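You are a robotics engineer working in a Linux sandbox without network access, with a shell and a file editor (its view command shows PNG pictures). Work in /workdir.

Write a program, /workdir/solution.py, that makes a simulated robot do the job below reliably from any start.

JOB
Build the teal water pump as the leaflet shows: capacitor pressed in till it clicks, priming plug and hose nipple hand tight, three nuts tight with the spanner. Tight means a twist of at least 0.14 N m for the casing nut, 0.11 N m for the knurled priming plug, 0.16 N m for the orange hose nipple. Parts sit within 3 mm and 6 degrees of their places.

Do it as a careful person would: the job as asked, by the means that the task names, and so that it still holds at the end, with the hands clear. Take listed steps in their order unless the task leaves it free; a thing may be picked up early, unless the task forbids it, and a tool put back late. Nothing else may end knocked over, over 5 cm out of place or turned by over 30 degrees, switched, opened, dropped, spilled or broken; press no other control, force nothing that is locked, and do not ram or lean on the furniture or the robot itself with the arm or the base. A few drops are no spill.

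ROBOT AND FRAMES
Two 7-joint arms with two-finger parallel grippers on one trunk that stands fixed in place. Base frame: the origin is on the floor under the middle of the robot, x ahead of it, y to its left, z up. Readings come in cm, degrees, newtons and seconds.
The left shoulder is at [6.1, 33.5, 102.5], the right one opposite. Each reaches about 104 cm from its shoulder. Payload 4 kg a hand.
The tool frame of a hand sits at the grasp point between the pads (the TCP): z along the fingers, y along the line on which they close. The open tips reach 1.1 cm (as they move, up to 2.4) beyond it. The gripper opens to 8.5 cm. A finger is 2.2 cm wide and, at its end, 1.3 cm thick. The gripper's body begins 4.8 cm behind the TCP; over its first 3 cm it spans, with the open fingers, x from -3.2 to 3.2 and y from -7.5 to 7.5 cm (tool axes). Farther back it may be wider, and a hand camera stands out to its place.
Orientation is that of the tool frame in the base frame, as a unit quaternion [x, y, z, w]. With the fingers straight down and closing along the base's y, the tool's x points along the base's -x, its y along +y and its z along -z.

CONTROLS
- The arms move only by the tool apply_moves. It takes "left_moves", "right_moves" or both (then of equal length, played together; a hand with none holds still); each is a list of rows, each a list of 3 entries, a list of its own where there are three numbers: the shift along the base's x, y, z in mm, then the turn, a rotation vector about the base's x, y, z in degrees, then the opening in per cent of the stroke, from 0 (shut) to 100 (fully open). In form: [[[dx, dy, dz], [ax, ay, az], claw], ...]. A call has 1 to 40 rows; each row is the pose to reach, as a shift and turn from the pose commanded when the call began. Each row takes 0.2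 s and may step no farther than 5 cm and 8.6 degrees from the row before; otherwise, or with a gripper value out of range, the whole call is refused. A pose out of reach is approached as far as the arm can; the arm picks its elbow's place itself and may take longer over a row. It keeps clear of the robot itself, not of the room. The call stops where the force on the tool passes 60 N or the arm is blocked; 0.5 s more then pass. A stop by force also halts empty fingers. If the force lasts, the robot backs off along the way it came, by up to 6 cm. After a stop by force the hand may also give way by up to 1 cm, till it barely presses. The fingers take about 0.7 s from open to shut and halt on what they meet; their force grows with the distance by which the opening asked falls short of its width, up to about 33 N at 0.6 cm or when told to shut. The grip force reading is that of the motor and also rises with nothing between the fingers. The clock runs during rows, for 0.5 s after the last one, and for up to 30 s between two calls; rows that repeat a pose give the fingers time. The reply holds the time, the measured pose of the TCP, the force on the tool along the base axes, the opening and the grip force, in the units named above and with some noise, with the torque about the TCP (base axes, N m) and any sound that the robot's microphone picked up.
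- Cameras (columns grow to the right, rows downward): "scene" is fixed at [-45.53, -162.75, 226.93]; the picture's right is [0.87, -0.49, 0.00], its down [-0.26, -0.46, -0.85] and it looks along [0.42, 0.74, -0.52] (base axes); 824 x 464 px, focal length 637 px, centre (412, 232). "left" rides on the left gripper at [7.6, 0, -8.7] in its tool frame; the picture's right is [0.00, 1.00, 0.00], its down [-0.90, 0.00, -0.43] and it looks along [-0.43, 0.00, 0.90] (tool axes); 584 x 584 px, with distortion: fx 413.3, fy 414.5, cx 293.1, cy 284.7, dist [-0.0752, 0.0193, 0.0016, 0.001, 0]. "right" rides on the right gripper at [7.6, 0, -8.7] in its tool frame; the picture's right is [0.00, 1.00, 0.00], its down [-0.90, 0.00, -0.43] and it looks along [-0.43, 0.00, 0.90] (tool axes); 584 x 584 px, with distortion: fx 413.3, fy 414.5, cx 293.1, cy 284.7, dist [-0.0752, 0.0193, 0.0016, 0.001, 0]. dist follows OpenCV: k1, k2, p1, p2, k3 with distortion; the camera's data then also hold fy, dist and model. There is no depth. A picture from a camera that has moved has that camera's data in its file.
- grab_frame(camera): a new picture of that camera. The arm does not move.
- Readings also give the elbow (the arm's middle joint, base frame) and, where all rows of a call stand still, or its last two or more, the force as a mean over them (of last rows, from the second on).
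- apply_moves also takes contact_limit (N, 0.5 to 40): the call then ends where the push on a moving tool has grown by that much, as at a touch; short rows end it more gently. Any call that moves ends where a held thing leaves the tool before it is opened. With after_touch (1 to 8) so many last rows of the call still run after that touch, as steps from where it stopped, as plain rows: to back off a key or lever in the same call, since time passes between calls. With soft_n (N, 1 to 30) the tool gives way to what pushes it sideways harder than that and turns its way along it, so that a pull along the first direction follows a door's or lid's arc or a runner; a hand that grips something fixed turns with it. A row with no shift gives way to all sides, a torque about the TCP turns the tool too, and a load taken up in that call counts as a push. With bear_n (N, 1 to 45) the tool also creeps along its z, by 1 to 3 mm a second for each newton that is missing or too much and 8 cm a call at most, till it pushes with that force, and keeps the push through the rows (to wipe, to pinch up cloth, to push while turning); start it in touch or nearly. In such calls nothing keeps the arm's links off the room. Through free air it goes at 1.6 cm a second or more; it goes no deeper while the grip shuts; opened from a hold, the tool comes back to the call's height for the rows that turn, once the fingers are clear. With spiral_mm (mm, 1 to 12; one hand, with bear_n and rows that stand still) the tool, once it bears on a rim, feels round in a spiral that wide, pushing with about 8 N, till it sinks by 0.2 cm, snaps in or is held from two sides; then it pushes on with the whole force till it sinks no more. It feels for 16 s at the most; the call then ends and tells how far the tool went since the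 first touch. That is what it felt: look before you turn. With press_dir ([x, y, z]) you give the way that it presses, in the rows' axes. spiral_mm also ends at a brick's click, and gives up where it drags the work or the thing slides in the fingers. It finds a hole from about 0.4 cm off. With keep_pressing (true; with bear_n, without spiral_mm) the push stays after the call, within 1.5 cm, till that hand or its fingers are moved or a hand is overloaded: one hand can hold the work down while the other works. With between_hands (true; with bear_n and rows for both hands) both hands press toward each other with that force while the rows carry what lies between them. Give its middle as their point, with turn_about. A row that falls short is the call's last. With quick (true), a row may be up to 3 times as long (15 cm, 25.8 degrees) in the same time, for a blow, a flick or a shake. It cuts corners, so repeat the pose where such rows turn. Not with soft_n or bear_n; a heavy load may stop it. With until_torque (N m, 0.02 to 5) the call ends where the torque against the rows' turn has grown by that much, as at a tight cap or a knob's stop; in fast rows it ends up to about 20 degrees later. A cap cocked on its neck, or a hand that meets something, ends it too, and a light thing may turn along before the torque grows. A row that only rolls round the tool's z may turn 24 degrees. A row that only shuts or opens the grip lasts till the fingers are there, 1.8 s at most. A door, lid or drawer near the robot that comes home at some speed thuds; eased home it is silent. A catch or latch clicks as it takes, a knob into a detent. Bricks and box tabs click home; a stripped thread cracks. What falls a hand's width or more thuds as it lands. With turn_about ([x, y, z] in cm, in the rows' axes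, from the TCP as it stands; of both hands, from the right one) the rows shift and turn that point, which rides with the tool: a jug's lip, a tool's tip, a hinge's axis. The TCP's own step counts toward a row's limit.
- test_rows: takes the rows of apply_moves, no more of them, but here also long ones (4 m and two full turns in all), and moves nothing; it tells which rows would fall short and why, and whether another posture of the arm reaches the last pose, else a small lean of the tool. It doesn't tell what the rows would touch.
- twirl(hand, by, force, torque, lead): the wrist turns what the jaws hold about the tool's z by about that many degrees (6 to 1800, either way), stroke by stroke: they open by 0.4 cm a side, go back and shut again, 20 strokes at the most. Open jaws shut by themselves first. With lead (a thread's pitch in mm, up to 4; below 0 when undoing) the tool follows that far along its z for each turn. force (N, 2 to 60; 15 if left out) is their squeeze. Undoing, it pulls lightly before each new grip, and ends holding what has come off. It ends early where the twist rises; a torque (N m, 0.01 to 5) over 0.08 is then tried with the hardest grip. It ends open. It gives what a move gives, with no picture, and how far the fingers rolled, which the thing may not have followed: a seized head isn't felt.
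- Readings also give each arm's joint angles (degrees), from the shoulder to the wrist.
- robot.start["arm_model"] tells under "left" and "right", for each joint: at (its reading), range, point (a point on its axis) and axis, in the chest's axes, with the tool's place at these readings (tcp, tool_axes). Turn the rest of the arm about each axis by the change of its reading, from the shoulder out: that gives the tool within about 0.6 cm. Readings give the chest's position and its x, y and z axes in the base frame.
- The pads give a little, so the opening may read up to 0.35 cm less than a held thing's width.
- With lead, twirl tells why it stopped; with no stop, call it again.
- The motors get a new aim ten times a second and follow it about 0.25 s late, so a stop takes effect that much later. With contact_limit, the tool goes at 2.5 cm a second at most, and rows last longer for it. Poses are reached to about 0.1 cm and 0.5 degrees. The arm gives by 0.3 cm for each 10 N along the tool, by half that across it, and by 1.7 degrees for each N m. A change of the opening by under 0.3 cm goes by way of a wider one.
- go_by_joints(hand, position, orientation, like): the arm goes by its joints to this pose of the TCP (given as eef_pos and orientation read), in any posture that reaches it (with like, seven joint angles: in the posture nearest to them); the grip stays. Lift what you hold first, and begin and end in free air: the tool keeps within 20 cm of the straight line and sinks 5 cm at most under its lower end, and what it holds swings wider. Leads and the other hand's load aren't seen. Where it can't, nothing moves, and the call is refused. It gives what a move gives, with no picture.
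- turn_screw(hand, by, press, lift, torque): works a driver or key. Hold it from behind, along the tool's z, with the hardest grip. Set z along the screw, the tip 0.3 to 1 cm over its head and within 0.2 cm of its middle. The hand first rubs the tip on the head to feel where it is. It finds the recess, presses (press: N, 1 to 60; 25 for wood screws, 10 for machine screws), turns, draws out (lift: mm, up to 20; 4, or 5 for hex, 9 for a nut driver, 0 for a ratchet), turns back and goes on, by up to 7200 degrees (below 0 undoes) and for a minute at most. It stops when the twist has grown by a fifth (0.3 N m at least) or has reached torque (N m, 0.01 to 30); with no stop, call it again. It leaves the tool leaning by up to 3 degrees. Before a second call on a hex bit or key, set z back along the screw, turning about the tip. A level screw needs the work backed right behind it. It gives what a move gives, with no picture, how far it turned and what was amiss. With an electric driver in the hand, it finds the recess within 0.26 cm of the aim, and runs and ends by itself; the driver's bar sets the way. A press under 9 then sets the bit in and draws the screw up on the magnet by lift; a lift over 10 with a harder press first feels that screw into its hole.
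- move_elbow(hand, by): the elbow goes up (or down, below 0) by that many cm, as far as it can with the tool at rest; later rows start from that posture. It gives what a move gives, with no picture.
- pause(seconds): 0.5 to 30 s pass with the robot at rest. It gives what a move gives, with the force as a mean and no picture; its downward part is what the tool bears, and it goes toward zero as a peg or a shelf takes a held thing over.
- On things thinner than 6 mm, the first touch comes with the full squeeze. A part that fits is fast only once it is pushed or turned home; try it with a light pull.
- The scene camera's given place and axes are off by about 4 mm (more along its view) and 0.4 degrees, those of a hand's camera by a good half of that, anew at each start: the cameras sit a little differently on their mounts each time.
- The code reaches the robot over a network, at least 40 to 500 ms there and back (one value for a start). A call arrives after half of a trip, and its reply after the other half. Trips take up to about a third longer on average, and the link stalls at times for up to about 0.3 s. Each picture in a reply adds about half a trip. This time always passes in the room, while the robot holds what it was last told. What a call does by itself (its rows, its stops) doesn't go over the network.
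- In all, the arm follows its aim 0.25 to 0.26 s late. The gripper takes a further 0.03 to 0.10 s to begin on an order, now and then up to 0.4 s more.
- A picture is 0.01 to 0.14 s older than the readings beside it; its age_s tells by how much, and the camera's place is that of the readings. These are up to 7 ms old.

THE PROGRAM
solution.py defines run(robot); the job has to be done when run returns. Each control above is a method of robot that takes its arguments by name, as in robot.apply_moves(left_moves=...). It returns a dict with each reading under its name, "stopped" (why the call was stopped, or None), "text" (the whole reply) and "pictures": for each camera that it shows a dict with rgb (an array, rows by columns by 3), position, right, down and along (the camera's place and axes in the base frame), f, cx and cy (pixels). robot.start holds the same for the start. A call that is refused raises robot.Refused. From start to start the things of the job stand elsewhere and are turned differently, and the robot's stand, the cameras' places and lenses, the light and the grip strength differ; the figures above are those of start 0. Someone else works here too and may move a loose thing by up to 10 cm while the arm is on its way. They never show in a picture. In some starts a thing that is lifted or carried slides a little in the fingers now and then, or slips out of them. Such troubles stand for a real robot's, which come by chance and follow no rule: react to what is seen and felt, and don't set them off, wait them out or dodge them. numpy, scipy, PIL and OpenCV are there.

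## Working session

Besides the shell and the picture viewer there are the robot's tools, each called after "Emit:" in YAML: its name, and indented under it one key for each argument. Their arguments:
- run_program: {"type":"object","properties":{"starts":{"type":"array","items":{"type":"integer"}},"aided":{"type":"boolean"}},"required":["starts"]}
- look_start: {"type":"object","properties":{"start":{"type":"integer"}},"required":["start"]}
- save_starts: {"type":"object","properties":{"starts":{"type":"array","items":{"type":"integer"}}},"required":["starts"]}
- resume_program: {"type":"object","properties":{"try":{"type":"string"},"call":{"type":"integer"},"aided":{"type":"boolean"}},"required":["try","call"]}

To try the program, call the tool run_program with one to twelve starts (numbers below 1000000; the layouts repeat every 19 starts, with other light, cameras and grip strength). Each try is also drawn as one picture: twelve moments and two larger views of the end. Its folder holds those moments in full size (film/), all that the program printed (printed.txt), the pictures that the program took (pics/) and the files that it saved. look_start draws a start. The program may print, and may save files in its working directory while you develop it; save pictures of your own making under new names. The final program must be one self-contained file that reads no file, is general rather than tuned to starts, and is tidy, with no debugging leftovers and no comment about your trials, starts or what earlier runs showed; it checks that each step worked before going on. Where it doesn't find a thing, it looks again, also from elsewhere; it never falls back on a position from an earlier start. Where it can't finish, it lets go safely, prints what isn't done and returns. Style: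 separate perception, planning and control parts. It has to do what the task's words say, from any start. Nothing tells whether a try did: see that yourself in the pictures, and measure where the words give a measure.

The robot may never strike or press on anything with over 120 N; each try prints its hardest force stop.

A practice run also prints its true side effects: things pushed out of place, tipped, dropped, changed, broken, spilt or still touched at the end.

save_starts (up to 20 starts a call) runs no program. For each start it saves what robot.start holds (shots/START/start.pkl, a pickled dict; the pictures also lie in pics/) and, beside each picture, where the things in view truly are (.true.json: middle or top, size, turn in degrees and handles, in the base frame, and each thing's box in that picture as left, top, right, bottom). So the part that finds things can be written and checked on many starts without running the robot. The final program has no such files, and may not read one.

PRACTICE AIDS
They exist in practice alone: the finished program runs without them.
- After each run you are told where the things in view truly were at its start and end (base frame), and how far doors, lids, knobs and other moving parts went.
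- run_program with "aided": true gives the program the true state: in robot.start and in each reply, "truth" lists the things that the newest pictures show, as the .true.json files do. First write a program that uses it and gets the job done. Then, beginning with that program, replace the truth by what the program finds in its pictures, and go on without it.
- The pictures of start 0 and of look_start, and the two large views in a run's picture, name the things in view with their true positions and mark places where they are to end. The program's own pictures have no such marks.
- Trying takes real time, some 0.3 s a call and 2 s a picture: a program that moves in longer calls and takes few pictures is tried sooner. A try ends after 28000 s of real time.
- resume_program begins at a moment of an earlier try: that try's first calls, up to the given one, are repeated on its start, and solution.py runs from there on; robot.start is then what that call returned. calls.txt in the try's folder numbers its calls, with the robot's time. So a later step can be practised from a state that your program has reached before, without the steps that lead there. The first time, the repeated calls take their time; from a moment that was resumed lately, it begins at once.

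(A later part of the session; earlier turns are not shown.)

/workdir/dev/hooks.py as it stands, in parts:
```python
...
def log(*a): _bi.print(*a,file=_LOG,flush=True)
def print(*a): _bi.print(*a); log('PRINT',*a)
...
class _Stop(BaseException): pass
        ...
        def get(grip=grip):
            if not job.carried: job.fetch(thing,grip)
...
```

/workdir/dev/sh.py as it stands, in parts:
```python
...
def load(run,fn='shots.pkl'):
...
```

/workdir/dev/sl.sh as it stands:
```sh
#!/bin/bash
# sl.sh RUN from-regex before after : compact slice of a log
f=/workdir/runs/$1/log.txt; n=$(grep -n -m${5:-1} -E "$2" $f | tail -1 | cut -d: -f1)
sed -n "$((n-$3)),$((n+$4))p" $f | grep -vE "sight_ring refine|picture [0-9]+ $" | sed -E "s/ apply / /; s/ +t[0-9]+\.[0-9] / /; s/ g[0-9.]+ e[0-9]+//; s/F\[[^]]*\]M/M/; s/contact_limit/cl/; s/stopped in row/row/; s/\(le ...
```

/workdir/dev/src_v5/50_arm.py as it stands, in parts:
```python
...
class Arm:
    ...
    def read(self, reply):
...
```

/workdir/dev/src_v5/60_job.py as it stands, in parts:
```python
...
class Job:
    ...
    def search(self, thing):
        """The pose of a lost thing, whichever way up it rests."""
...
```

```bash
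cd /workdir; cat > dev/tw.py <<'EOF'
# compact trace of the tightening phase: python3 dev/tw.py 030_start30
import re,sys
for run in sys.argv[1:]:
    L=open(f'/workdir/runs/{run}/log.txt').read().split('\n'); on=False; out=''; seen={}
    for l in L:
        if l.startswith('STEP 12'): on=True
        if l.startswith('STEP 16'): break
        if not on: continue
        if l.startswith('STEP'): out+='\n'+l[:34]
        elif l.startswith('PRINT'): out+='\n  !!'+l[6:].split(': ')[-1]
        elif 'in_hand' in l: m=re.search(r' l(\S+) change p(\[.*?\]) r(\[.*?\])',l); out+=f"\n  hold l{m[1]}"
        elif ' twist ' in l: out+=f" {100*float(l.split()[-1]):.0f}"
        elif ' pull ' in l: out+=' ='+l.split()[-1][0]
        elif 'TURNED' in l: out+=' TURNED '+l.split(']')[0].split()[-1].strip('[')
        elif 'corner' in l: out+=' a' if not out.endswith('a') else 'a'
        elif "'contact_limit': 2.5" in l: out+=' upX' if 'stopped' in l else ' up.\n   '
        elif "'contact_limit': 3}" in l: out+=' wig'+('X' if 'stopped' in l else '')
        elif 'picture' in l and ' T ' in l and '-t' in sys.argv[0:1]: pass
    print(run,out)
EOF
python3 dev/tw.py 030_start30 030_start25 030_start27
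```

```text
030_start30 
STEP 12 tightening nut 1 call 525 
  hold l0.3
  hold l0.2 aa 1 37 28 =T up.
    TURNED 6.0
STEP 13 tightening nut 2 call 559 
  hold l0.3 aaa 5 27 26 =T up.
    TURNED 6.0
STEP 14 tightening nut 3 call 584 
  hold l0.2 aa -4 7 7 11 10 9 15 12 21 20 24 24 30 16 25 28 22 =F up.
   
  hold l0.2 aaaa 0 26 33 35 =T up.
    TURNED 37.5
STEP 15 going over the nuts again 
  hold l0.3 aa -0 37 20 =T up.
    TURNED 6.0
  hold l0.2 aaa 4 26 21 36 35 =T up.
    TURNED 7.5
030_start25 
STEP 12 tightening nut 1 call 553 
  hold l0.2
  hold l0.1 aaa -4 14 26 31 26 =T up.
    TURNED 9.0
STEP 13 tightening nut 2 call 595 
  hold l0.1 aaaa wig wigX up.
   
  hold l1.2 aaa 2 6 8 15 16 20 22 16 24 26 20 29 25 =T up.
    TURNED 22.5
STEP 14 tightening nut 3 call 656 
  hold l0.5 aaa 2 2 4 4 5 16 19 14 16 18 22 23 13 23 26 =F up.
   
  hold l0.4 aaa wig 5 28 21 25 27 21 33 25 =T up.
    TURNED 42.0
STEP 15 going over the nuts again 
  hold l1.0
  !!the stud doesn't show through the ring
  hold l0.9
  hold l0.1
  hold l0.4 aa wig 3 -0 -5 2 3 -2 -4 0 2 -1 4 -6 -2 5 -3 1 -1 =F up.
   
  hold l0.6 aaaa -2 33 29 =T up.
    TURNED 57.0
  hold l0.1 aaaaa 1 19 23 24 22 39 29 =T up.
    TURNED 12.0
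  hold l0.1 aaaa wigX wig 1 1 -1 -3 0 -2 -2 1 -2 -1 -2 3 2 -3 1 1 0 1 2 1 2 =F up.
   
  hold l1.3 aaa wigX wigX up.
   
  hold l1.1 aaaaa 31 23 =T upX upX upX upX
  !!the ring sticks on the nut
  hold l1.0
  hold l0.2
  hold l0.7 aaa -0 23 26 19 33 21 =T up.
    TURNED 76.5
  hold l0.2 aa wig -0 30 23 =T up.
    TURNED 6.0
  hold l0.6 aaa wigX wigX -0 -2 25 40 32 =T up.
    TURNED 10.5
030_start27 
STEP 12 tightening nut 1 call 552 
  hold l0.6
  hold l0.1 aaaa wig -4 24 23 19 28 24 29 17 31 21 =T up.
    TURNED 13.5
STEP 13 tightening nut 2 call 606 
  hold l0.7 aa wigX wigX -2 0 -1 6 0 2 =F up.
   
  hold l1.6 aaa wigX wig up.
   
  hold l2.3 aa 3 2 1 -5 0 1 1 4 7 7 1 4 3 9 6 7 14 8 19 12 13 15 14 =F up.
   
  hold l3.5
  !!the spanner has shifted in the fingers
  hold l1.2
  hold l0.6
  hold l1.0 aaaa wigX wig up.
   
  hold l1.4 aa wigX 10 15 23 14 15 22 23 21 24 35 28 =T up.
    TURNED 96.0
STEP 14 tightening nut 3 call 782 
  hold l0.8 aa wigX wigX up.
   
  hold l1.7
  !!the spanner has shifted in the fingers
  hold l0.3
  hold l0.5
  hold l0.4 aa -4 -5 -6 -1 -5 -1 -2 3 7 10 12 12 14 12 18 12 17 20 21 20 30 27 =T upX upX upX upX
  !!the ring sticks on the nut
  hold l0.2
  hold l0.5
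  hold l0.8
  !!the pump is not to be found
  hold l0.1
  !!the pump is not to be found
  hold l0.8
  hold l0.5
  hold l0.7
  !!the pump is not to be found
  hold l0.2
  !!the pump is not to be found
  hold l0.8
  hold l0.6
  hold l0.6
  !!the pump is not to be found
  hold l0.3
  !!the pump is not to be found
  hold l0.7
  hold l0.4
  hold l0.7
  !!the pump is not to be found
  hold l0.2
  !!the pump is not to be found
  hold l0.5
  hold l0.1
  hold l0.2
  !!the pump is not to be found
  hold l0.1
  !!the pump is not to be found
  hold l0.6
  hold l0.5
  hold l0.7
  !!the pump is not to be found
  hold l0.1
  !!the pump is not to be found
  !!tightening nut 3; going over the nuts again; putting the spanner back; screwing in the priming plug; screwing in the hose nipple
  hold l0.5
  !!rss 431 real 6205 calls 1214 t 2748.4 cpu 172
```

```bash
cd /workdir; cat > dev/nuts.py <<'EOF'
# true yaw of the nuts on the studs over time: python3 dev/nuts.py 030_start30
import re,sys
for run in sys.argv[1:]:
    print(run); last={}; out=''
    for l in open(f'/workdir/runs/{run}/log.txt'):
        if l.startswith('STEP') and 9<=int(l.split()[1])<=16: out+='\n'+l.split(' call')[0][5:]+':'
        if 'TURNED' in l: out+=' [T'+l.split(']')[0].split()[-1].strip('[')+']'
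        if ' pull ' in l: out+=' ='+l.split()[-1][0]
        if 'picture' in l:
            for m in re.finditer(r'(nut|housing|casing) \[([\d.]+),([\d.]+),([\d.]+)\] y(\S+) t(\w+)',l):
                x,y,z,yaw=map(float,m.group(2,3,4,5))
                if m[1]=='nut' and z>86:
                    k=1 if y<33 else 2 if y>38.2 and x>70 else 3
                    if last.get(k)!=(z,yaw): out+=f" n{k}:{yaw:.0f}@{z}"
                    last[k]=(z,yaw)
                if m[1]=='housing' and last.get('h')!=yaw and out.count('\n'): out+=f" H{yaw:.0f}"; last['h']=yaw
    print(out)
EOF
python3 dev/nuts.py 030_start30 030_start25 030_start26 030_start33 030_start35 030_start19;  W=170 dev/sl.sh 030_start30 "STROKES" 16 8
```

```text
030_start30

9 running down nut 1: n3:-91@101.6 n1:-153@91.6
10 running down nut 2: H-153 n1:177@87.9 n3:-90@101.7 n2:-33@91.7
11 running down nut 3: n1:178@87.9 n2:-62@87.9 n3:-90@101.6 n3:-93@91.7
12 tightening nut 1: n3:-97@87.9 =T [T6.0]
13 tightening nut 2: n1:177@87.9 =T [T6.0]
14 tightening nut 3: n2:-64@87.9 =F n3:-120@87.9 =T [T37.5]
15 going over the nuts again: n3:-123@87.9 =T [T6.0] n1:176@87.9 =T [T7.5]
16 putting the spanner back: n2:-67@87.9 H-175 n1:154@87.9 n2:-89@87.9 n3:-145@87.9
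030_start25

9 running down nut 1: n3:-90@101.6 n1:-153@91.7
10 running down nut 2: n1:177@87.9 n2:-33@91.5
11 running down nut 3: H-154 n3:-91@101.6 n2:-42@87.9 n3:-94@91.6
12 tightening nut 1: n1:178@87.9 =T [T9.0]
13 tightening nut 2: n3:-95@87.9 =T [T22.5]
14 tightening nut 3: n3:-96@87.9 =F H-155 n3:-121@87.9 =T [T42.0]
15 going over the nuts again: n1:175@87.9 n3:-126@87.9 n2:-59@87.9 n3:-125@87.9 n2:-58@87.9 =F =T [T57.0] n3:-126@87.9 =T [T12.0] =F n3:-125@87.9 =T n3:-117@87.9 =T [T76.5] n1:174@87.9 =T [T6.0] n3:-123@87.9 n2:-65@87.9 =T [T10.5]
16 putting the spanner back: n1:173@87.9
030_start26

9 running down nut 1: n3:-90@101.6 n1:-154@91.6
10 running down nut 2: n1:-157@87.9 n2:-34@91.7
11 running down nut 3: n2:-55@87.9 n1:-156@87.9 n3:-94@91.7
12 tightening nut 1: =F n3:-160@87.9 n1:-171@87.9 =F n1:128@87.9 =T [T127.5]
13 tightening nut 2: =F n2:-108@87.9 =T [T85.5]
14 tightening nut 3: H-154 =F n3:178@87.9 =T [T43.5]
15 going over the nuts again: n1:94@87.9 =T [T9.0] n3:169@87.9 n2:-133@87.9 =T [T9.0]
16 putting the spanner back: n2:-136@87.9 n1:93@87.9 H178 n3:142@87.9 n2:-163@87.9 n1:66@87.9
030_start33

9 running down nut 1: n3:-90@101.6 n1:-154@91.6
10 running down nut 2: n1:162@87.9 n2:-35@91.7
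11 running down nut 3: n1:164@87.9 n2:-45@87.9 n3:-94@91.7
12 tightening nut 1: H-154 n3:-149@87.9 n1:165@87.9 =F n1:129@87.9 =T [T82.5]
13 tightening nut 2: n3:-151@87.9 n1:92@87.9 =F n2:-109@87.9 =T [T100.5]
14 tightening nut 3: n2:-134@87.9 =F n3:-179@87.9 =T [T58.5]
15 going over the nuts again: H-155 n3:164@87.9 =T [T9.0] n3:163@87.9 n1:90@87.9 =T [T6.0]
16 putting the spanner back: n2:-135@87.9 n2:-134@87.9
030_start35

9 running down nut 1: n3:-91@101.6 n1:-151@91.6
10 running down nut 2: H-151 n1:151@87.9 n3:-90@101.6 n2:-32@91.7
11 running down nut 3: n1:157@87.9 n2:-39@87.9 n3:-91@101.6 n3:-92@91.7
12 tightening nut 1: n1:158@87.9 =F n1:133@87.9 n3:-117@87.9 =F n1:132@87.9 =F n1:131@87.9 =F n1:130@87.9 =F =F =F n1:129@87.9 =F n1:128@87.9 =F =F =F =T [T121.5]
13 tightening nut 2: n2:-38@87.9 =F n2:-46@87.9 =F n2:-106@87.9 =T [T99.0]
14 tightening nut 3: =F H-152 n3:179@87.9 =T [T87.0]
15 going over the nuts again: n1:91@87.9 =T [T7.5] n2:-120@87.9 n3:167@87.9 =T [T12.0]
16 putting the spanner back: n1:90@87.9 n2:-128@87.9
030_start19

9 running down nut 1: n3:-89@101.7 n1:-154@91.7
10 running down nut 2: H-156 n3:-90@101.6 n1:158@87.9 n2:-36@91.7
11 running down nut 3: n3:-90@101.8 n2:41@87.9 n1:162@87.9 n3:-97@91.9
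12 tightening nut 1: n1:170@87.9 =F n3:-151@87.9 n1:126@87.9 =T [T72.0]
13 tightening nut 2: H-157 n3:-153@87.9 n2:75@87.9 =F n2:7@87.9 =F H-158 n2:-53@87.9 =T [T154.5]
14 tightening nut 3: =T [T9.0]
15 going over the nuts again: H-159 n1:109@87.9 =T [T9.0] H-160 n3:-155@87.9 n2:-69@87.9 =T [T4.5]
16 putting the spanner back: n2:-71@87.9 n1:108@87.9 H-161

#375 [8] [-5.3,-2.8,-0.4] r60.0 c11 {'until_torque': 0.06} -> [73.13,29.95,90.09] y-92.4 l0.4 F[-1.8,0.8,-0.5] T[-0.02,0.06,0.0] w1.3 
#376 [6] [5.3,2.8,0.4] r60.0 c11 {'quick': True} -> [73.7,30.26,90.2] y-32.3 l0.4 M[-0.99,-0.22,0.08] T[-0.03,-0.01,0.03] w1.3 
#377 [8] [-5.3,-2.8,-0.4] r60.0 c11 {'until_torque': 0.06} -> [73.13,29.96,90.19] y-92.3 l0.3 F[-2.5,-0.6,0.4] T[-0.02,0.06,0.01] w1.3 
#378 [6] [5.3,2.8,0.4] r60.0 c11 {'quick': True} -> [73.69,30.21,90.16] y-32.4 l0.3 M[-0.19,-0.21,0.52] T[0.01,-0.04,-0.02] w1.3 
#379 [8] [-5.3,-2.8,-0.4] r60.0 c11 {'until_torque': 0.06} -> [73.13,29.95,90.12] y-92.5 l0.3 F[-2.5,-0.8,1.5] T[-0.01,0.0,-0.01] w1.3 
#380 [6] [5.3,2.8,0.4] r60.0 c11 {'quick': True} -> [73.69,30.23,90.17] y-32.5 l0.1 M[-0.26,-0.19,0.09] T[0.0,0.02,-0.01] w1.3 
#381 [8] [-5.3,-2.8,-0.4] r60.0 c11 {'until_torque': 0.06} -> [73.12,29.92,90.16] y-92.4 l0.2 F[-2.1,-1.7,-0.4] T[0.02,-0.06,-0.02] w1.3 
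#382 [6] [5.3,2.8,0.4] r60.0 c11 {'quick': True} -> [73.71,30.23,90.13] y-32.5 l0.3 M[-0.2,0.08,0.14] T[-0.01,0.02,-0.01] w1.3 
#383 [8] [-5.3,-2.8,-0.4] r60.0 c11 {'until_torque': 0.06} -> [73.14,29.93,90.1] y-92.8 l0.2 F[-2.1,-2.1,0.6] T[-0.02,0.02,0.01] w1.3 
#384 [6] [5.3,2.8,0.4] r60.0 c11 {'quick': True} -> [73.7,30.23,90.18] y-32.3 l0.3 M[-0.65,-1.12,0.28] T[-0.01,0.03,0.06] w1.3 
#385 [8] [-5.3,-2.8,-0.4] r60.0 c11 {'until_torque': 0.06} -> [73.13,29.93,90.15] y-92.3 l0.1 F[-1.7,-2.2,0.8] T[-0.05,0.01,-0.01] w1.3 
#386 [6] [5.3,2.8,0.4] r60.0 c11 {'quick': True} -> [73.66,30.25,90.16] y-32.4 l0.3 M[-0.47,-0.2,-0.45] T[-0.05,0.02,-0.02] w1.3 
#387 [8] [-5.3,-2.8,-0.4] r60.0 c11 {'until_torque': 0.06} -> [73.37,30.02,90.13] y-68.1 l0.3 F[0.3,-0.7,0.9] T[-0.01,-0.06,0.0] w1.3 row 7 : the torque grew by the amoun
#388 [2] [0.0,0.0,0.0] r0.0 c19 -> [73.37,30.01,90.12] y-68.1 l0.3 M[-0.15,-0.01,-0.22] T[0.02,0.0,0.01] w1.64 
#389 [2] [0.0,0.0,0.0] r0.0 c11 -> [73.37,30.02,90.13] y-68.1 l0.3 M[0.07,-0.02,-0.06] T[0.03,-0.01,-0.01] w1.29 
#390 [7] [-2.2,-0.4,0.1] r24.4 c11 {'until_torque': 0.06} -> [73.34,30.0,90.13] y-72.0 l0.4 F[-0.1,0.5,-0.2] T[-0.04,-0.02,-0.04] w1.29 row 3 : the torque grew by the amo
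    run_down STROKES 37
#391 [7] [3.3,2.4,0.0] r39.5 c11 -> [73.69,30.27,90.14] y-32.4 l0.5 F[-1.2,0.0,0.4] T[-0.06,0.08,0.0] w1.29 
#392 [2] [0.0,0.0,0.0] r0.0 c22 -> [73.69,30.26,90.14] y-32.4 l0.5 M[0.04,-0.01,-0.03] T[-0.01,0.01,-0.02] w1.97 
#393 [3] [0.0,0.0,40.0] r0.0 c22 -> [73.68,30.26,94.16] y-32.4 l0.5 F[-0.4,-0.1,-0.8] T[0.0,0.0,-0.02] w1.97 
STEP 10 running down nut 2 call 393 real 1671 cpu 92
    fetch choose_grasp (np.float64(0.32355965204476433), 0.0)
#394 [2] [0.0,0.0,0.0] r0.0 c27 -> [73.68,30.24,94.12] y-32.4 l0.5 M[0.07,-0.24,-0.2] T[0.04,0.01,-0.01] w2.34 
#395 [1] [-3.9,0.2,27.7] r0.2 c27 -> [73.28,30.29,96.84] y-32.4 l0.5 F[0.4,0.0,-0.4] T[0.03,0.03,0.02] w2.34 
#396 go_by -> [61.8,9.6,96.93] y0.1 l0.3 F[0.6,-0.4,0.1] T[0.01,0.0,0.04] w2.34 
```

```bash
cd /workdir; W=175 dev/sl.sh 030_start30 "TURNED" 42 0; python3 dev/tw.py 030_start26 030_start33 | cut -c1-200
```

```text
#538 picture 70 T spanner [54.5,20.4,78.7] y-91.0 t2
    check_hold in_hand spanner (54.71,27.98,78.30) y-91.3 l0.3 change p[ 0.03 -0.01  0.05] r[-0.2  0.1  0.8] s0.48
    tighten spanner_sweep [ -81. -143.]
#539 [6] [-0.1,-0.5,164.3] r0.3 c0 -> [54.42,20.25,97.05] y87.7 l0.3 F[0.3,-0.3,-1.1] T[0.02,0.0,-0.03] w1.36 
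#540 go_by -> [70.31,23.59,96.84] y68.0 l0.2 F[-0.4,-0.3,-0.3] T[-0.01,-0.01,-0.02] w1.36 
#541 [12] [0.0,0.0,-55.9] r0.0 c0 {'cl': 12} -> [70.31,23.53,91.24] y68.0 l0.3 F[0.6,0.0,-1.0] T[-0.02,-0.03,-0.01] w1.36 
#543 picture 71 T spanner [70.4,23.4,89.7] y-111.0 t2
    check_hold in_hand spanner (73.11,30.58,89.25) y-111.1 l0.2 change p[-0.02 -0.01  0.04] r[-0.2  0.  -0. ] s0.56
    aim_ring sight_ring corner 28.6 askew 19.7 miss [ 0.    0.05 -0.37]
#544 [4] [25.2,-5.3,0.0] r19.7 c0 -> [72.81,23.09,91.27] y87.7 l0.2 F[0.4,-0.1,-1.0] T[-0.04,-0.06,0.0] w1.36 
#545 [4] [0.0,0.4,-0.0] r0.0 c0 -> [72.8,23.08,91.31] y87.6 l0.3 M[-0.04,-0.02,-0.65] T[-0.01,0.01,0.02] w1.36 
#547 picture 72 T spanner [72.9,23.0,89.6] y-92.0 t2
    aim_ring sight_ring corner 28.5 askew -0.1 miss [ 0.02 -0.01 -0.34] f15.22
#548 [8] [-0.0,-0.0,-8.2] r0.0 c0 -> [72.81,23.1,90.48] y87.6 l0.2 M[-0.02,0.09,-0.71] T[0.01,-0.03,0.05] w1.36  f14.40
#549 [4] [-0.0,0.0,-1.3] r0.0 c0 -> [72.84,23.11,90.36] y87.6 l0.2 M[0.01,0.11,-0.94] T[0.01,-0.02,-0.01] w1.36  f14.28
#550 [4] [0.0,0.0,-1.3] r0.0 c0 -> [72.85,23.06,90.27] y87.6 l0.4 M[0.27,-0.39,0.33] T[0.05,-0.05,0.0] w1.36  f14.22
#551 [4] [0.0,-0.0,-1.3] r0.0 c0 -> [72.83,23.07,90.05] y87.6 l0.2 M[0.27,-0.57,-0.29] T[-0.08,-0.05,-0.02] w1.36  f13.97
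#552 [4] [0.0,-0.0,-1.3] r0.0 c0 -> [72.83,23.06,89.93] y87.6 l0.2 M[0.2,-0.47,-0.6] T[0.01,-0.01,0.01] w1.36  f13.85
#553 [4] [0.0,-0.0,-1.3] r0.0 c0 -> [72.83,23.07,89.79] y87.6 l0.2 M[0.08,-0.25,-0.92] T[0.0,0.0,-0.01] w1.36  f13.71 f13.71
#554 [4] [-3.9,0.3,0.0] r3.0 c0 -> [72.47,23.1,89.88] y84.8 l0.1 M[0.5,-1.02,-0.53] T[0.05,-0.03,-0.03] w1.36  t0.014
#555 [4] [-3.9,0.5,0.0] r3.0 c0 -> [72.12,23.12,89.83] y81.9 l0.5 M[2.19,-1.71,-0.22] T[-0.05,-0.11,0.19] w1.36  t0.371
#556 pause -> [72.11,23.12,89.83] y81.8 l0.4 M[1.93,-1.04,-0.42] T[0.01,-0.11,0.13] w1.36  t0.285
#557 [4] [6.0,-0.6,0.0] r4.6 c0 -> [72.65,23.1,89.81] y86.4 l0.4 M[0.61,-0.42,-0.86] T[0.07,-0.04,0.01] w1.36 
    pull True f13.73
#558 [11] [0.0,0.0,14.5] r0.0 c0 {'cl': 2.5} -> [72.65,23.08,91.25] y86.4 l0.4 F[0.7,0.1,-0.9] T[0.0,0.01,-0.03] w1.36 
#559 [3] [0.0,0.0,40.0] r0.0 c0 -> [72.67,23.17,95.36] y86.4 l0.5 F[0.2,-0.4,-1.2] T[-0.01,0.02,0.0] w1.36 
    tighten TURNED [6.0] call 559 real 2960
030_start26 
STEP 12 tightening nut 1 call 522 
  hold l0.8
  hold l1.1 aa 1 -0 4 -0 -1 2 5 =F up.
   
  hold l1.2 aa -1 -0 2 -2 4 -2 5 3 -4 4 2 2 9 3 2 12 4 8 7 7 4 12 =F up.
   
  hold l1.2 aaa wig wigX -2 -2 7 10 16 9 15 14 21 17 14 15 13 8 23 17 22 20 23 22 26 29 26 =T up.
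    TURNED 127.5
STEP 13 tightening nut 2 call 647 
  hold l2.8 aaa -2 1 1 6 4 3 -3 5 2 4 4 1 8 11 8 8 8 10 7 15 =F up.
   
  hold l3.6 aa 8 18 14 23 19 17 17 16 20 20 25 22 24 19 23 16 31 30 =T up.
    TURNED 85.5
STEP 14 tightening nut 3 call 729 
  hold l0.1 aa -3 7 9 3 4 17 10 8 11 20 16 18 =F up.
   
  hold l0.4 aaa wig wig -3 16 16 18 14 20 20 32 21 =T up.
    TURNED 43.5
STEP 15 going over the nuts again 
  hold l0.2 aa wig -0 2 36 30 =T up.
    TURNED 9.0
  hold l0.8 a -1 8 31 28 =T up.
    TURNED 9.0
030_start33 
STEP 12 tightening nut 1 call 526 
  hold l0.4
  hold l0.3 aa wig -2 4 6 6 3 7 8 10 6 8 4 3 9 11 =F up.
   
  hold l0.6 aaaa 3 12 11 11 9 11 10 7 7 13 18 8 20 14 19 17 16 27 16 23 23 25 20 28 26 =T up.
    TURNED 82.5
STEP 13 tightening nut 2 call 624 
  hold l1.1 aa 6 -2 3 -2 7 2 4 2 6 5 14 6 -0 4 10 9 6 12 6 15 6 8 13 9 9 16 =F up.
   
  hold l1.3 aaa -0 1 17 15 12 20 15 15 18 19 18 28 14 18 24 32 12 18 34 12 29 27 =T up.
    TURNED 100.5
STEP 14 tightening nut 3 call 709 
  hold l1.1 aaaa 1 3 3 7 -1 7 6 9 13 13 16 10 10 16 21 =F up.
   
  hold l0.5 aa -2 10 17 20 20 20 21 26 17 20 24 26 19 26 22 28 22 32 20 =T up.
    TURNED 58.5
STEP 15 going over the nuts again 
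  hold l0.1 aa -1 9 25 37 30 =T up.
    TURNED 9.0
  hold l0.1 aaa -0 27 29 =T up.
    TURNED 6.0
```

```bash
cd /workdir; cat > /tmp/t2.py <<'EOF'
import sys,pickle
def shots(run):
    f=open(f'/workdir/runs/{run}/shots.pkl','rb')
    while True:
        try: yield pickle.load(f)
        except EOFError: return
for run in sys.argv[1:]:
    last={}; print(run)
    for i,p in enumerate(shots(run)):
        for t in p['truth'] or []:
            n=t['name'].split()[-1]
            if n in('casing','shield','gasket') and t['centre'][2]>85 and t['centre'][2]<90 :
                key=(t['centre'][2],t['foot_top_z'],t.get('tilt'))
                if last.get(n)!=key: print('  ',p['tag'],n,key,end=';')
                last[n]=key
    print()
print(t)
EOF
python3 /tmp/t2.py 030_start30 030_start25 030_start27 030_start19 030_start26 030_start33 030_start35; for s in 30 25 27 19 26 33 35; do awk '/^STEP 8/{f=1} /^STEP 9/{exit} f&&/foot_height/{printf "%s ",$2}' runs/030_start$s/log.txt; echo; done
```

```text
030_start30
   170 shield (86.1, [84.8, 87.4], 0);   200 gasket (86.5, [86.4, 86.6], 0);   333 casing (89.7, [86.6, 92.8], 0);
030_start25
   174 shield (86.1, [84.8, 87.4], 0);   207 gasket (86.5, [86.4, 86.6], 0);   346 casing (89.7, [86.6, 92.8], 0);
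030_start27
   173 shield (86.1, [84.8, 87.4], 0);   206 gasket (86.5, [86.4, 86.6], 0);   351 casing (89.7, [86.6, 92.8], 0);
030_start19
   181 shield (86.1, [84.8, 87.4], 0);   213 gasket (86.5, [86.4, 86.6], 0);   352 casing (89.7, [86.6, 92.8], 0);   444 casing (89.7, [86.5, 92.8], 0);   516 casing (89.7, [86.6, 92.8], 0);   581 casing (89.7, [86.5, 92.8], 0);   678 casing (89.7, [86.6, 92.8], 0);   722 casing (89.7, [86.5, 92.8], 0);   810 casing (89.7, [86.6, 92.8], 0);
030_start26
   166 shield (86.1, [84.8, 87.4], 0);   194 gasket (86.5, [86.4, 86.6], 0);   326 casing (89.7, [86.6, 92.8], 0);   528 casing (89.7, [86.5, 92.8], 0);   652 casing (89.6, [86.5, 92.8], 0);   760 casing (89.6, [86.5, 92.7], 0);
030_start33
   165 shield (86.1, [84.8, 87.4], 0);   192 gasket (86.5, [86.4, 86.6], 0);   325 casing (89.7, [86.6, 92.8], 0);   394 casing (89.7, [86.5, 92.8], 0);   629 casing (89.6, [86.5, 92.8], 0);   751 casing (89.6, [86.5, 92.7], 0);
030_start35
   168 shield (86.1, [84.8, 87.4], 0);   197 gasket (86.5, [86.4, 86.6], 0);   332 casing (89.7, [86.6, 92.8], 0);   409 casing (89.7, [86.5, 92.8], 0);   1023 casing (89.6, [86.5, 92.8], 0);   1116 casing (89.6, [86.5, 92.7], 0);
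{'name': 'fittings holder', 'centre': [70.1, 9.3, 74.9], 'size': [19.0, 4.4, 1.8], 'yaw': -91.0, 'tilt': 0, 'foot_top_z': [74.0, 75.8]}
15.32 15.32 13.20 12.59 
15.29 15.29 13.28 12.61 
15.32 15.32 13.31 12.60 
15.31 15.31 13.29 12.60 
15.23 15.23 13.29 12.60 
15.29 15.29 13.26 12.59 
15.26 15.26 13.24 12.60 
```

```bash
cd /workdir; W=165 dev/sl.sh 030_start25 "ring sticks" 42 4 | cut -c1-150; python3 dev/tw.py 030_start35 030_start19 | cut -c1-130 | awk '/hold/{h=$0; if (NF<=2) next} NF' | head -60
```

```text
 f15.53
#956 [9] [-0.0,-0.0,-11.3] r0.0 c0 -> [57.98,33.05,89.3] y24.5 l1.0 M[0.07,0.14,-0.6] T[0.03,-0.01,-0.02] w1.34  f14.42
#957 [4] [0.0,0.0,-1.3] r0.0 c0 -> [58.0,33.05,89.17] y24.5 l0.9 M[-0.15,0.02,-0.37] T[0.05,-0.02,0.01] w1.34  f14.30
#958 [4] [-0.0,0.0,-1.3] r0.0 c0 -> [58.01,33.07,89.04] y24.6 l0.9 M[-0.28,0.64,-0.6] T[0.03,-0.05,0.06] w1.34  f14.18
#959 [4] [-0.0,0.0,-1.3] r0.0 c0 -> [58.0,33.08,88.92] y24.6 l0.9 M[-0.39,0.71,-0.49] T[0.02,-0.01,0.04] w1.34  f14.06
#960 [4] [-0.0,0.0,-1.3] r0.0 c0 -> [58.03,33.09,88.73] y24.5 l0.8 M[-0.72,0.35,0.36] T[0.06,-0.1,0.02] w1.34  f13.88
#961 [4] [-0.0,0.0,-1.3] r0.0 c0 -> [58.0,33.12,88.68] y24.4 l0.8 M[-2.13,-1.27,1.75] T[0.05,-0.1,-0.06] w1.34  f13.83
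#962 [4] [-0.6,-0.4,0.0] r0.0 c0 -> [58.0,33.12,88.65] y24.5 l0.7 M[-1.04,-0.4,1.89] T[0.08,-0.15,-0.04] w1.34  f13.81 f13.81
#963 [4] [-1.5,3.8,0.0] r3.0 c0 -> [57.88,33.39,88.66] y21.9 l0.7 M[2.77,-1.85,0.81] T[0.01,0.02,0.1] w1.34  t0.310
#964 pause -> [57.88,33.41,88.66] y21.8 l0.6 M[2.96,-1.7,0.43] T[0.01,0.04,0.03] w1.34  t0.234
#965 [4] [2.1,-5.3,0.0] r4.2 c0 -> [58.06,33.02,88.68] y25.7 l0.8 M[1.92,1.51,0.59] T[0.05,0.0,-0.12] w1.34 
    pull True
#966 [4] [0.6,0.5,0.0] r0.0 c0 -> [58.06,33.01,88.68] y25.7 l0.8 M[0.76,0.71,0.51] T[0.05,0.02,-0.14] w1.34  f13.83
#967 [11] [0.0,0.0,13.5] r0.0 c0 {'cl': 2.5} -> [58.07,32.98,88.79] y25.8 l1.0 F[-0.1,0.3,0.1] T[0.05,-0.07,0.0] w1.34 row 3 : the force on the tool c
#968 [1] [-0.0,-0.0,-1.0] r0.0 c0 -> [58.06,32.98,88.74] y25.8 l0.7 F[-1.0,-0.4,2.6] T[0.1,-0.09,-0.06] w1.34 
#969 [4] [1.1,-2.5,0.0] r2.0 c0 -> [58.16,32.75,88.69] y27.7 l0.6 M[-1.84,1.7,2.44] T[0.04,-0.07,-0.03] w1.34 
#970 [4] [-0.6,0.5,0.0] r0.0 c0 -> [58.16,32.74,88.67] y27.8 l0.5 M[0.61,2.91,2.14] T[0.13,-0.09,-0.01] w1.34 
#971 [4] [0.2,0.9,0.0] r0.0 c0 -> [58.14,32.79,88.69] y27.4 l0.6 M[0.44,-1.05,0.58] T[0.0,-0.06,-0.17] w1.34  f13.87
#972 [10] [0.0,0.0,13.1] r0.0 c0 {'cl': 2.5} -> [58.16,32.8,88.79] y27.4 l0.9 F[-0.8,-1.5,0.0] T[0.08,-0.03,-0.05] w1.34 row 3 : the force on the tool
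#973 [1] [-0.0,-0.0,-1.0] r0.0 c0 -> [58.17,32.77,88.75] y27.7 l0.8 F[-1.0,-0.7,1.2] T[0.05,-0.1,-0.07] w1.34 
#974 [4] [1.2,-2.4,0.0] r2.0 c0 -> [58.28,32.58,88.72] y29.5 l0.8 M[-0.24,0.22,1.91] T[0.05,-0.06,-0.2] w1.34  f13.87
#975 [10] [0.0,0.0,13.1] r0.0 c0 {'cl': 2.5} -> [58.29,32.57,88.76] y29.5 l0.9 F[0.1,-0.2,0.2] T[0.0,0.02,-0.06] w1.34 row 3 : the force on the tool c
#976 [1] [-0.0,-0.0,-1.0] r0.0 c0 -> [58.3,32.55,88.76] y29.8 l0.9 F[-1.2,-1.8,0.0] T[0.02,-0.02,-0.18] w1.34 
#977 [4] [1.3,-2.4,0.0] r2.0 c0 -> [58.38,32.38,88.77] y31.4 l1.0 M[-2.04,-1.8,0.54] T[0.05,0.0,-0.26] w1.34 
#978 [4] [-0.6,-0.5,0.0] r0.0 c0 -> [58.41,32.34,88.76] y31.7 l1.0 M[-0.02,-1.15,-0.39] T[0.0,0.05,-0.17] w1.34  f13.88
#979 [10] [0.0,0.0,13.0] r0.0 c0 {'cl': 2.5} -> [58.41,32.33,88.77] y31.8 l0.9 F[0.5,-0.1,0.4] T[0.01,-0.07,-0.14] w1.34 row 3 : the force on the tool
#980 [1] [-0.0,-0.0,-1.0] r0.0 c0 -> [58.41,32.33,88.77] y31.7 l0.9 F[2.4,0.1,-1.1] T[0.0,0.02,-0.19] w1.34 
#981 [4] [1.4,-2.4,0.0] r2.0 c0 -> [58.56,32.07,88.79] y33.8 l0.9 M[2.24,1.2,0.09] T[0.09,-0.05,-0.19] w1.34 
PRINT going over the nuts again: the ring sticks on the nut
#982 [3] [0.0,0.0,40.0] r0.0 c0 -> [58.53,32.02,92.72] y34.1 l0.9 F[0.6,0.6,-0.3] T[-0.01,0.01,-0.02] w1.34 
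#983 [2] [3.0,-2.1,42.1] r2.5 c0 -> [58.72,31.94,97.13] y36.4 l1.0 F[0.0,-0.1,-0.9] T[0.02,-0.02,0.0] w1.34 
#984 go_by -> [53.42,17.32,96.88] y85.7 l2.2 F[-0.1,-0.5,-1.3] T[0.0,-0.04,0.0] w1.34 
#985 [36] [0.0,0.0,-175.6] r0.0 c0 {'cl': 12} -> [53.36,17.32,79.24] y85.7 l2.2 F[0.8,0.8,-0.3] T[-0.02,0.0,-0.04] w1.34 
030_start35 
STEP 12 tightening nut 1 call 535 
  hold l0.7 aaa 2 3 3 8 7 7 6 3 6 6 =F up.
  hold l1.3 aa -1 8 =F up.
  hold l1.3 aaaaa -2 4 =F up.
  hold l1.5 aa wigX 2 =F up.
  hold l2.1 aaa -1 6 =F upX up.
  hold l1.8 aaa -3 -0 =F up.
  hold l2.0 aaaa -0 5 =F up.
  hold l2.3 aaa wigX -5 4 =F up.
  hold l3.1 aa -4 =F up.
  !!the spanner has shifted in the fingers
  hold l1.2 aaaaaa wig wigX 3 =F up.
  hold l1.8 aa wigX wig up.
  hold l2.9 aa 3 =F up.
  !!the spanner has shifted in the fingers
  hold l1.1 aaa wig -2 20 6 3 5 17 8 10 21 14 21 18 11 19 13 16 15 20 20 18 26 23 24 32 20 =T up.
    TURNED 121.5
STEP 13 tightening nut 2 call 931 
  hold l0.8 aaa -0 3 5 5 =F upX up.
  hold l0.8 aaaa wigX 6 2 2 2 7 7 10 5 3 4 14 11 10 13 14 11 14 12 16 10 11 18 18 14 18 15 15 19 14 16 18 16 20 =F up.
  hold l0.8 aaa wigX -1 -0 15 16 24 26 18 15 25 22 26 25 37 22 =T up.
    TURNED 99.0
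STEP 14 tightening nut 3 call 1057
  hold l1.2 aaa -2 0 2 4 -1 -3 2 7 10 3 9 2 8 2 11 10 10 13 6 15 13 19 11 10 16 15 15 24 20 15 17 =F upX up.
  hold l0.8 aa 3 15 24 25 19 24 23 24 21 32 24 =T up.
    TURNED 87.0
STEP 15 going over the nuts again 
  hold l0.8 aaaa -5 9 31 35 =T up.
    TURNED 7.5
  hold l0.3 aa -1 18 23 18 23 32 20 =T up.
    TURNED 12.0
030_start19 
STEP 12 tightening nut 1 call 575 
  hold l0.1 aaaa 2 -0 -2 13 3 7 6 7 11 4 3 8 5 8 6 9 11 =F upX up.
  hold l0.4 aaa 1 3 13 8 16 12 14 13 12 16 31 20 47 44 =T up.
    TURNED 72.0
STEP 13 tightening nut 2 call 673 
  hold l0.1 aaa 4 -1 3 -4 -4 2 -2 8 2 2 -9 -2 3 -2 -4 -2 3 0 2 1 -0 -2 2 -0 =F up.
  hold l0.7 aaaaa -1 -1 -3 2 3 0 -3 0 4 -0 -2 6 -1 -4 4 7 1 2 -1 1 -1 =F up.
  hold l1.1 aaaa wigX -1 -1 6 4 3 23 30 25 =T up.
    TURNED 154.5
STEP 14 tightening nut 3 call 805 
  hold l1.5 aaaa 3 -2 42 33 =T up.
    TURNED 9.0
STEP 15 going over the nuts again 
  !!the spanner has shifted in the fingers
  hold l0.5 aaaa wigX -2 6 40 42 =T up.
    TURNED 9.0
  hold l0.3 aa 28 20 33 26 =T up.
    TURNED 4.5
```

```bash
cd /workdir; ls runs | grep -E "^02[0-2]"; for r in runs/021*; do echo $r; cut -c1-170 $r/printed.txt | head -50; done; python3 dev/nuts.py 030_start27 029_start1 029_start3 029_start13 029_start7 2>&1 | cut -c1-330
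```

```text
020_start0
021_start0
022_start0
runs/021_start0
   rest 0.12481575109737392
   relaxed -0.0010917764249283798
(-2.83,4.80,13.65) y-133.4 l0.0 [0.02 0.   0.01]
0 0 yaw 171.8 twist 0.030 rest 0.094 
0 1 yaw 164.0 twist 0.086 rest 0.026 
0 2 yaw 156.7 twist 0.148 rest 0.201 
0 3 yaw 149.0 twist 0.134 rest 0.077 
0 4 yaw 141.4 twist 0.197 rest 0.131 
0 5 yaw 134.0 twist 0.241 rest 0.100 
0 6 yaw 126.8 twist 0.179 rest 0.116 
0 7 yaw 119.2 twist 0.223 rest 0.083 
   rest 0.08020736157879681
   relaxed -0.002690515271659838
(-2.82,4.83,13.73) y-131.0 l0.1 [-0.03 -0.07 -0.07]
1 0 yaw 174.1 twist 0.318 rest 0.273 
1 1 yaw 166.9 twist 0.220 rest 0.190 
1 2 yaw 159.1 twist 0.065 rest 0.192 
1 3 yaw 151.7 twist 0.235 rest 0.087 
1 4 yaw 144.1 twist 0.084 rest 0.100 
1 5 yaw 137.0 twist 0.155 rest 0.157 
1 6 yaw 129.4 twist 0.347 rest 0.208 
1 7 yaw 121.9 twist 0.368 rest 0.244 
real 339 calls 519
030_start27

9 running down nut 1: n3:-90@101.7 n1:-154@91.8
10 running down nut 2: H-155 n1:173@87.9 n3:-91@101.6 n2:-35@91.7
11 running down nut 3: n1:176@87.9 n3:-90@101.6 n2:23@87.9 n3:-95@91.8
12 tightening nut 1: =T [T13.5]
13 tightening nut 2: n3:-80@87.9 n1:169@87.9 =F n2:8@87.9 =F H-156 n2:-50@87.9 n1:168@87.9 n3:-81@87.9 =T [T96.0]
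14 tightening nut 3: =T H-134
029_start1

9 running down nut 1: n3:-91@101.6 n1:-151@91.7
10 running down nut 2: n1:133@87.9 n3:-90@101.6 n2:-31@91.6
11 running down nut 3: n3:-89@101.6 n1:139@87.9 n2:120@87.9 n3:-91@91.7
12 tightening the nuts: H-151 n1:143@87.9 =T [T2125] n3:27@87.9 n2:122@87.9 =F n2:70@87.9 n3:38@87.9 =F n2:14@87.9 =F n2:-46@87.9 =T [T2966] =F n3:-2@87.9 =F n3:-63@87.9 =T [T3583] H-152 n1:141@87.9 =T [T3734] n3:-119@87.9 n2:-48@87.9 =T [T3814]
13 putting the spanner back:
14 screwing in the priming plug: n2:-52@87.9
15 screwing in the hose nipple:
029_start3

9 running down nut 1: n3:-91@101.6 n1:-157@91.7 H-157 n1:114@88.0 n1:173@87.9
10 running down nut 2: n1:104@87.9 n3:-90@101.5 n2:-37@91.7
11 running down nut 3: n2:-176@88.0 n1:116@87.9 n3:-91@101.6 n3:-98@91.7
12 tightening the nuts: n2:-111@88.0 n3:-11@87.9 n1:135@87.9 =T [T1983] n3:-8@87.9 n1:134@87.9 n3:-6@87.9 =F n2:-174@88.0 n3:15@87.9 n3:20@87.9 n3:21@87.9 =F n2:129@87.9 n3:27@87.9 =F n2:67@87.9 n3:29@87.9 n2:71@87.9 =F n2:8@87.9 =F n2:-51@87.9 n1:135@87.9 =T [T3156] n2:-63@87.9 =F n3:-3@87.9 =F n3:-63@87.9 =T [T3694] n3:-115@87
13 putting the spanner back: H-158 n2:-65@87.9
14 screwing in the priming plug:
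15 screwing in the hose nipple: H178 n3:-89@87.9 n3:-139@87.9 n1:111@87.9
029_start13

9 running down nut 1: n3:-90@101.7 n1:-153@91.8
10 running down nut 2: n1:161@87.9 n2:-33@91.6
11 running down nut 3: H-154 n2:0@87.9 n3:-90@101.6 n3:-94@91.7 n3:-93@88.6
12 tightening the nuts: H-153 n1:162@87.9 n2:2@87.9 n3:-70@87.9 =T [T2109] =F n2:-48@87.9 =T [T2483] H-154 n2:-60@87.9 =T [T2672] n3:-121@87.9 =T [T2850] =T [T3034]
13 putting the spanner back: n2:-63@87.9
14 screwing in the priming plug:
15 screwing in the hose nipple:
029_start7

9 running down nut 1: n3:-90@101.6 n1:-154@91.7
10 running down nut 2: H-154 n1:-160@87.9 n2:-35@91.8 n2:18@87.9
11 running down nut 3: H-155 n2:-40@87.9 n3:-95@91.7
12 tightening the nuts: H-154 n3:-99@87.9 n1:-159@87.9 n2:-39@87.9 =F n1:-171@87.9 =F n1:-172@87.9 =F =F =T [T2039] n1:-178@87.9 =F n2:-48@87.9 =T [T2221] n2:-63@87.9 =F n3:-119@87.9 =T [T2341] =T [T2427] n1:180@87.9 n2:-64@87.9 =T [T2473]
13 putting the spanner back: n2:-65@87.9
14 screwing in the priming plug:
15 screwing in the hose nipple:
```

```bash
cd /workdir; for s in 19 25 26 27 30 33 35; do echo -n "$s: "; grep -oE "^#[0-9]+|heard[^|;]*" runs/030_start$s/log.txt | awk '/^#/{c=$0;next}{printf "%s %s; ",c,$0}'; echo; done; W=150 dev/sl.sh 030_start19 "TURNED" 26 0 | tail -16; for r in 029_start7 029_start13 030_start30 030_start33; do echo; echo $r; W=140 dev/sl.sh $r "^STEP 9" 22 0 | grep -vE "refine|pause" | cut -c1-170 | tail -9; done
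```

```text
19: #69 heard: snap ; 
25: #67 heard: snap ; 
26: #63 heard: snap ; 
27: #67 heard: snap ; 
30: #63 heard: snap ; 
33: #63 heard: snap ; 
35: #68 heard: snap ; 
#660 [4] [-2.0,0.3,0.0] r1.5 c0 -> [71.37,22.97,89.61] y81.6 l0.7 M[1.26,-0.84,-0.25] T[-0.03,-0.1,0.04] w1.37  t0.143
#661 [4] [-1.9,0.3,0.0] r1.5 c0 -> [71.14,22.98,89.6] y80.0 l0.6 M[2.29,0.01,-0.21] T[-0.01,-0.07,-0.04] w1.37  t0.129
#662 [4] [-1.9,0.4,0.0] r1.5 c0 -> [70.9,23.04,89.62] y78.4 l0.7 M[3.28,0.39,-1.64] T[-0.05,-0.08,-0.12] w1.37  t0.115
#663 [4] [-1.9,0.4,0.0] r1.5 c0 -> [70.75,23.06,89.63] y77.1 l0.8 M[3.17,0.39,-1.72] T[-0.02,-0.05,-0.07] w1.37  t0.155
#664 [4] [-1.9,0.5,0.0] r1.5 c0 -> [70.55,23.06,89.68] y75.9 l0.9 M[2.9,0.15,-1.72] T[-0.13,-0.09,0.1] w1.37  t0.309
#665 pause -> [70.52,23.07,89.67] y75.7 l0.9 M[2.35,-0.15,-1.71] T[-0.16,-0.04,0.03] w1.37  t0.205
#666 [4] [-1.9,0.5,0.0] r1.5 c0 -> [70.34,23.09,89.73] y74.7 l1.1 M[1.83,-2.11,-0.5] T[-0.1,-0.06,0.29] w1.37  t0.468
#667 pause -> [70.34,23.09,89.73] y74.7 l1.1 M[1.9,-1.71,-0.64] T[-0.08,-0.06,0.26] w1.37  t0.435
#668 [4] [7.2,-1.7,0.0] r5.6 c0 -> [71.02,22.94,89.77] y80.0 l0.7 M[-1.85,-0.79,-0.59] T[-0.04,0.03,0.16] w1.37 
    pull True
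#669 [4] [-0.6,-0.2,-0.0] r0.0 c0 -> [71.03,22.94,89.78] y80.0 l0.8 M[-2.47,-0.33,-1.46] T[-0.08,0.03,0.21] w1.37 
#670 [4] [-0.7,-0.1,-0.0] r0.0 c0 -> [70.94,22.97,89.77] y79.7 l0.7 M[-0.08,-1.21,-0.55] T[0.02,-0.01,-0.04] w1.37 
#671 [4] [-0.0,-0.4,-0.0] r0.0 c0 -> [70.92,22.96,89.64] y79.6 l0.6 M[0.73,0.27,-0.62] T[0.03,-0.05,-0.05] w1.37  f13.67
#672 [12] [0.0,0.0,15.1] r0.0 c0 {'cl': 2.5} -> [70.88,22.95,91.14] y79.7 l0.7 F[-0.3,-0.4,-1.2] T[0.04,-0.01,0.03] w1.37 
#673 [3] [0.0,0.0,40.0] r0.0 c0 -> [70.93,23.03,95.03] y79.7 l0.7 F[0.0,-0.8,-1.0] T[0.02,-0.01,0.0] w1.37 
    tighten TURNED [72.0] call 673 real 3916

029_start7
#330 [4] [0.7,-0.1,0.2] r0.0 c0 -> [69.83,36.47,96.52] y-31.4 l21.5 M[0.02,-0.09,-7.1] T[0.08,0.02,-0.02] w3.62  f15.29 f15.29
#331 [11] [-0.0,-0.0,-20.1] r0.0 c0 {'cl': 6} -> [69.89,36.48,94.5] y-31.4 l21.5 F[0.0,-0.2,-6.8] T[0.07,-0.02,0.01] w3.62  f13.27
#332 [17] [-0.0,-0.0,-12.9] r0.0 c0 {'cl': 5} -> [69.89,36.47,93.78] y-31.3 l21.7 F[-0.1,-0.3,-5.0] T[-0.01,0.05,-0.01] w3.62 row 15 : the f f12.55
#333 [2] [0.0,0.0,0.0] r0.0 c51 -> [69.89,36.39,93.83] y-31.3 l21.7 M[0.02,0.05,-1.16] T[-0.01,0.04,0.04] w4.36 
#334 [3] [0.0,0.0,31.2] r0.0 c51 -> [69.82,36.42,96.98] y-31.3 l21.7 F[0.7,-0.9,-0.5] T[0.01,-0.01,-0.01] w4.36 
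#335 go_by -> [67.71,37.74,98.68] y-31.8 l25.5 F[0.0,-0.7,0.8] T[-0.04,0.02,-0.05] w4.36 
#336 [2] [0.0,0.0,0.0] r0.0 c100 -> [67.72,37.75,98.71] y-31.8 l25.5 M[-0.1,-0.06,0.07] T[0.0,0.02,0.05] w8.56 
#338 picture 55 T casing [70.2,34.9,89.7] y-154.0 t0
STEP 9 running down nut 1 call 338 real 820 cpu 70

029_start13
#336 [4] [1.3,0.4,-1.1] r0.0 c0 -> [69.92,35.52,96.45] y-39.4 l21.6 M[0.29,0.03,-6.71] T[0.06,0.01,0.03] w3.57  f15.27 f15.27
#337 [10] [-0.0,-0.0,-19.9] r0.0 c0 {'cl': 6} -> [70.09,35.52,94.3] y-39.4 l21.6 F[-0.6,-0.5,-7.0] T[0.08,0.06,0.01] w3.57  f13.12
#338 [15] [-0.0,-0.0,-11.4] r0.0 c0 {'cl': 5} -> [70.05,35.53,93.74] y-39.4 l21.7 F[-0.3,0.6,-4.2] T[-0.01,-0.01,-0.04] w3.57 row 13 : the f f12.56
#339 [2] [0.0,0.0,0.0] r0.0 c50 -> [70.05,35.53,93.77] y-39.5 l21.7 M[-0.01,0.24,-0.35] T[0.01,0.01,-0.02] w4.26 
#340 [3] [0.0,0.0,31.8] r0.0 c50 -> [70.0,35.62,97.02] y-39.4 l21.7 F[0.9,0.1,0.4] T[-0.02,0.01,-0.03] w4.26 
#341 go_by -> [67.83,36.63,98.72] y-31.4 l25.3 F[0.3,-0.1,-0.4] T[0.02,0.01,-0.04] w4.26 
#342 [2] [0.0,0.0,0.0] r0.0 c100 -> [67.85,36.62,98.77] y-31.4 l25.4 M[0.11,0.17,-0.12] T[-0.04,-0.01,-0.02] w8.49 
#344 picture 56 T casing [70.4,33.8,89.7] y-153.0 t0
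STEP 9 running down nut 1 call 344 real 891 cpu 71

030_start30
#325 [4] [-0.5,0.2,-0.1] r0.0 c0 -> [70.0,36.0,96.51] y-33.9 l22.0 M[0.21,-0.26,-6.97] T[0.08,-0.01,0.02] w3.62  f15.32 f15.32
#326 [11] [-0.0,-0.0,-20.4] r0.0 c0 {'cl': 6} -> [69.99,36.04,94.39] y-33.9 l22.0 F[0.3,0.5,-8.3] T[0.07,-0.01,0.01] w3.62  f13.20
#327 [16] [-0.0,-0.0,-12.2] r0.0 c0 {'cl': 5} -> [70.02,36.01,93.78] y-33.7 l22.1 F[-0.6,-0.1,-5.1] T[-0.06,-0.02,0.03] w3.62 row 13 : the f f12.59
#328 [2] [0.0,0.0,0.0] r0.0 c51 -> [69.99,35.98,93.8] y-33.9 l21.8 M[0.27,0.11,-0.65] T[0.03,0.02,-0.03] w4.34 
#329 [3] [0.0,0.0,31.0] r0.0 c51 -> [69.99,35.96,96.96] y-33.8 l22.0 F[-0.2,0.4,-0.2] T[0.04,0.01,-0.02] w4.34 
#330 go_by -> [67.9,37.22,98.72] y-31.3 l25.4 F[-0.9,0.4,-0.2] T[0.01,-0.01,-0.02] w4.34 
#331 [2] [0.0,0.0,0.0] r0.0 c100 -> [67.92,37.23,98.71] y-31.3 l25.4 M[-0.04,0.16,-0.07] T[0.01,-0.02,-0.05] w8.48 
#333 picture 56 T casing [70.4,34.4,89.7] y-153.0 t0
STEP 9 running down nut 1 call 333 real 1119 cpu 87

030_start33
#317 [4] [0.0,0.0,-7.5] r0.0 c0 -> [69.91,36.03,96.49] y-49.4 l22.3 M[0.27,-0.03,-7.35] T[0.09,-0.02,0.02] w3.47  f15.29 f15.29
#318 [11] [-0.0,-0.0,-20.1] r0.0 c0 {'cl': 6} -> [69.94,36.07,94.46] y-49.4 l22.4 F[-0.1,-0.6,-7.3] T[0.06,0.0,-0.02] w3.47  f13.26
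#319 [16] [-0.0,-0.0,-12.8] r0.0 c0 {'cl': 5} -> [69.96,36.03,93.79] y-49.4 l22.4 F[1.1,0.1,-3.4] T[0.08,-0.02,0.02] w3.47 row 14 : the forc f12.59
#320 [2] [0.0,0.0,0.0] r0.0 c49 -> [69.96,36.03,93.8] y-49.4 l22.4 M[0.11,0.03,-0.95] T[-0.03,0.0,-0.02] w4.15 
#321 [3] [0.0,0.0,31.5] r0.0 c49 -> [69.94,36.02,96.95] y-49.4 l22.3 F[-0.3,-0.2,-0.1] T[-0.05,0.0,0.0] w4.15 
#322 go_by -> [67.71,37.0,98.73] y-31.8 l25.4 F[0.0,0.4,-1.2] T[-0.01,-0.02,-0.02] w4.15 
#323 [2] [0.0,0.0,0.0] r0.0 c100 -> [67.74,37.0,98.69] y-31.8 l25.4 M[-0.11,-0.06,-0.08] T[-0.01,0.01,0.02] w8.55 
#325 picture 56 T impeller [70.4,35.4,89.5] y-152.0 t0; casing [70.2,34.2,89.7] y-154.0 t0
STEP 9 running down nut 1 call 325 real 1155 cpu 85
```

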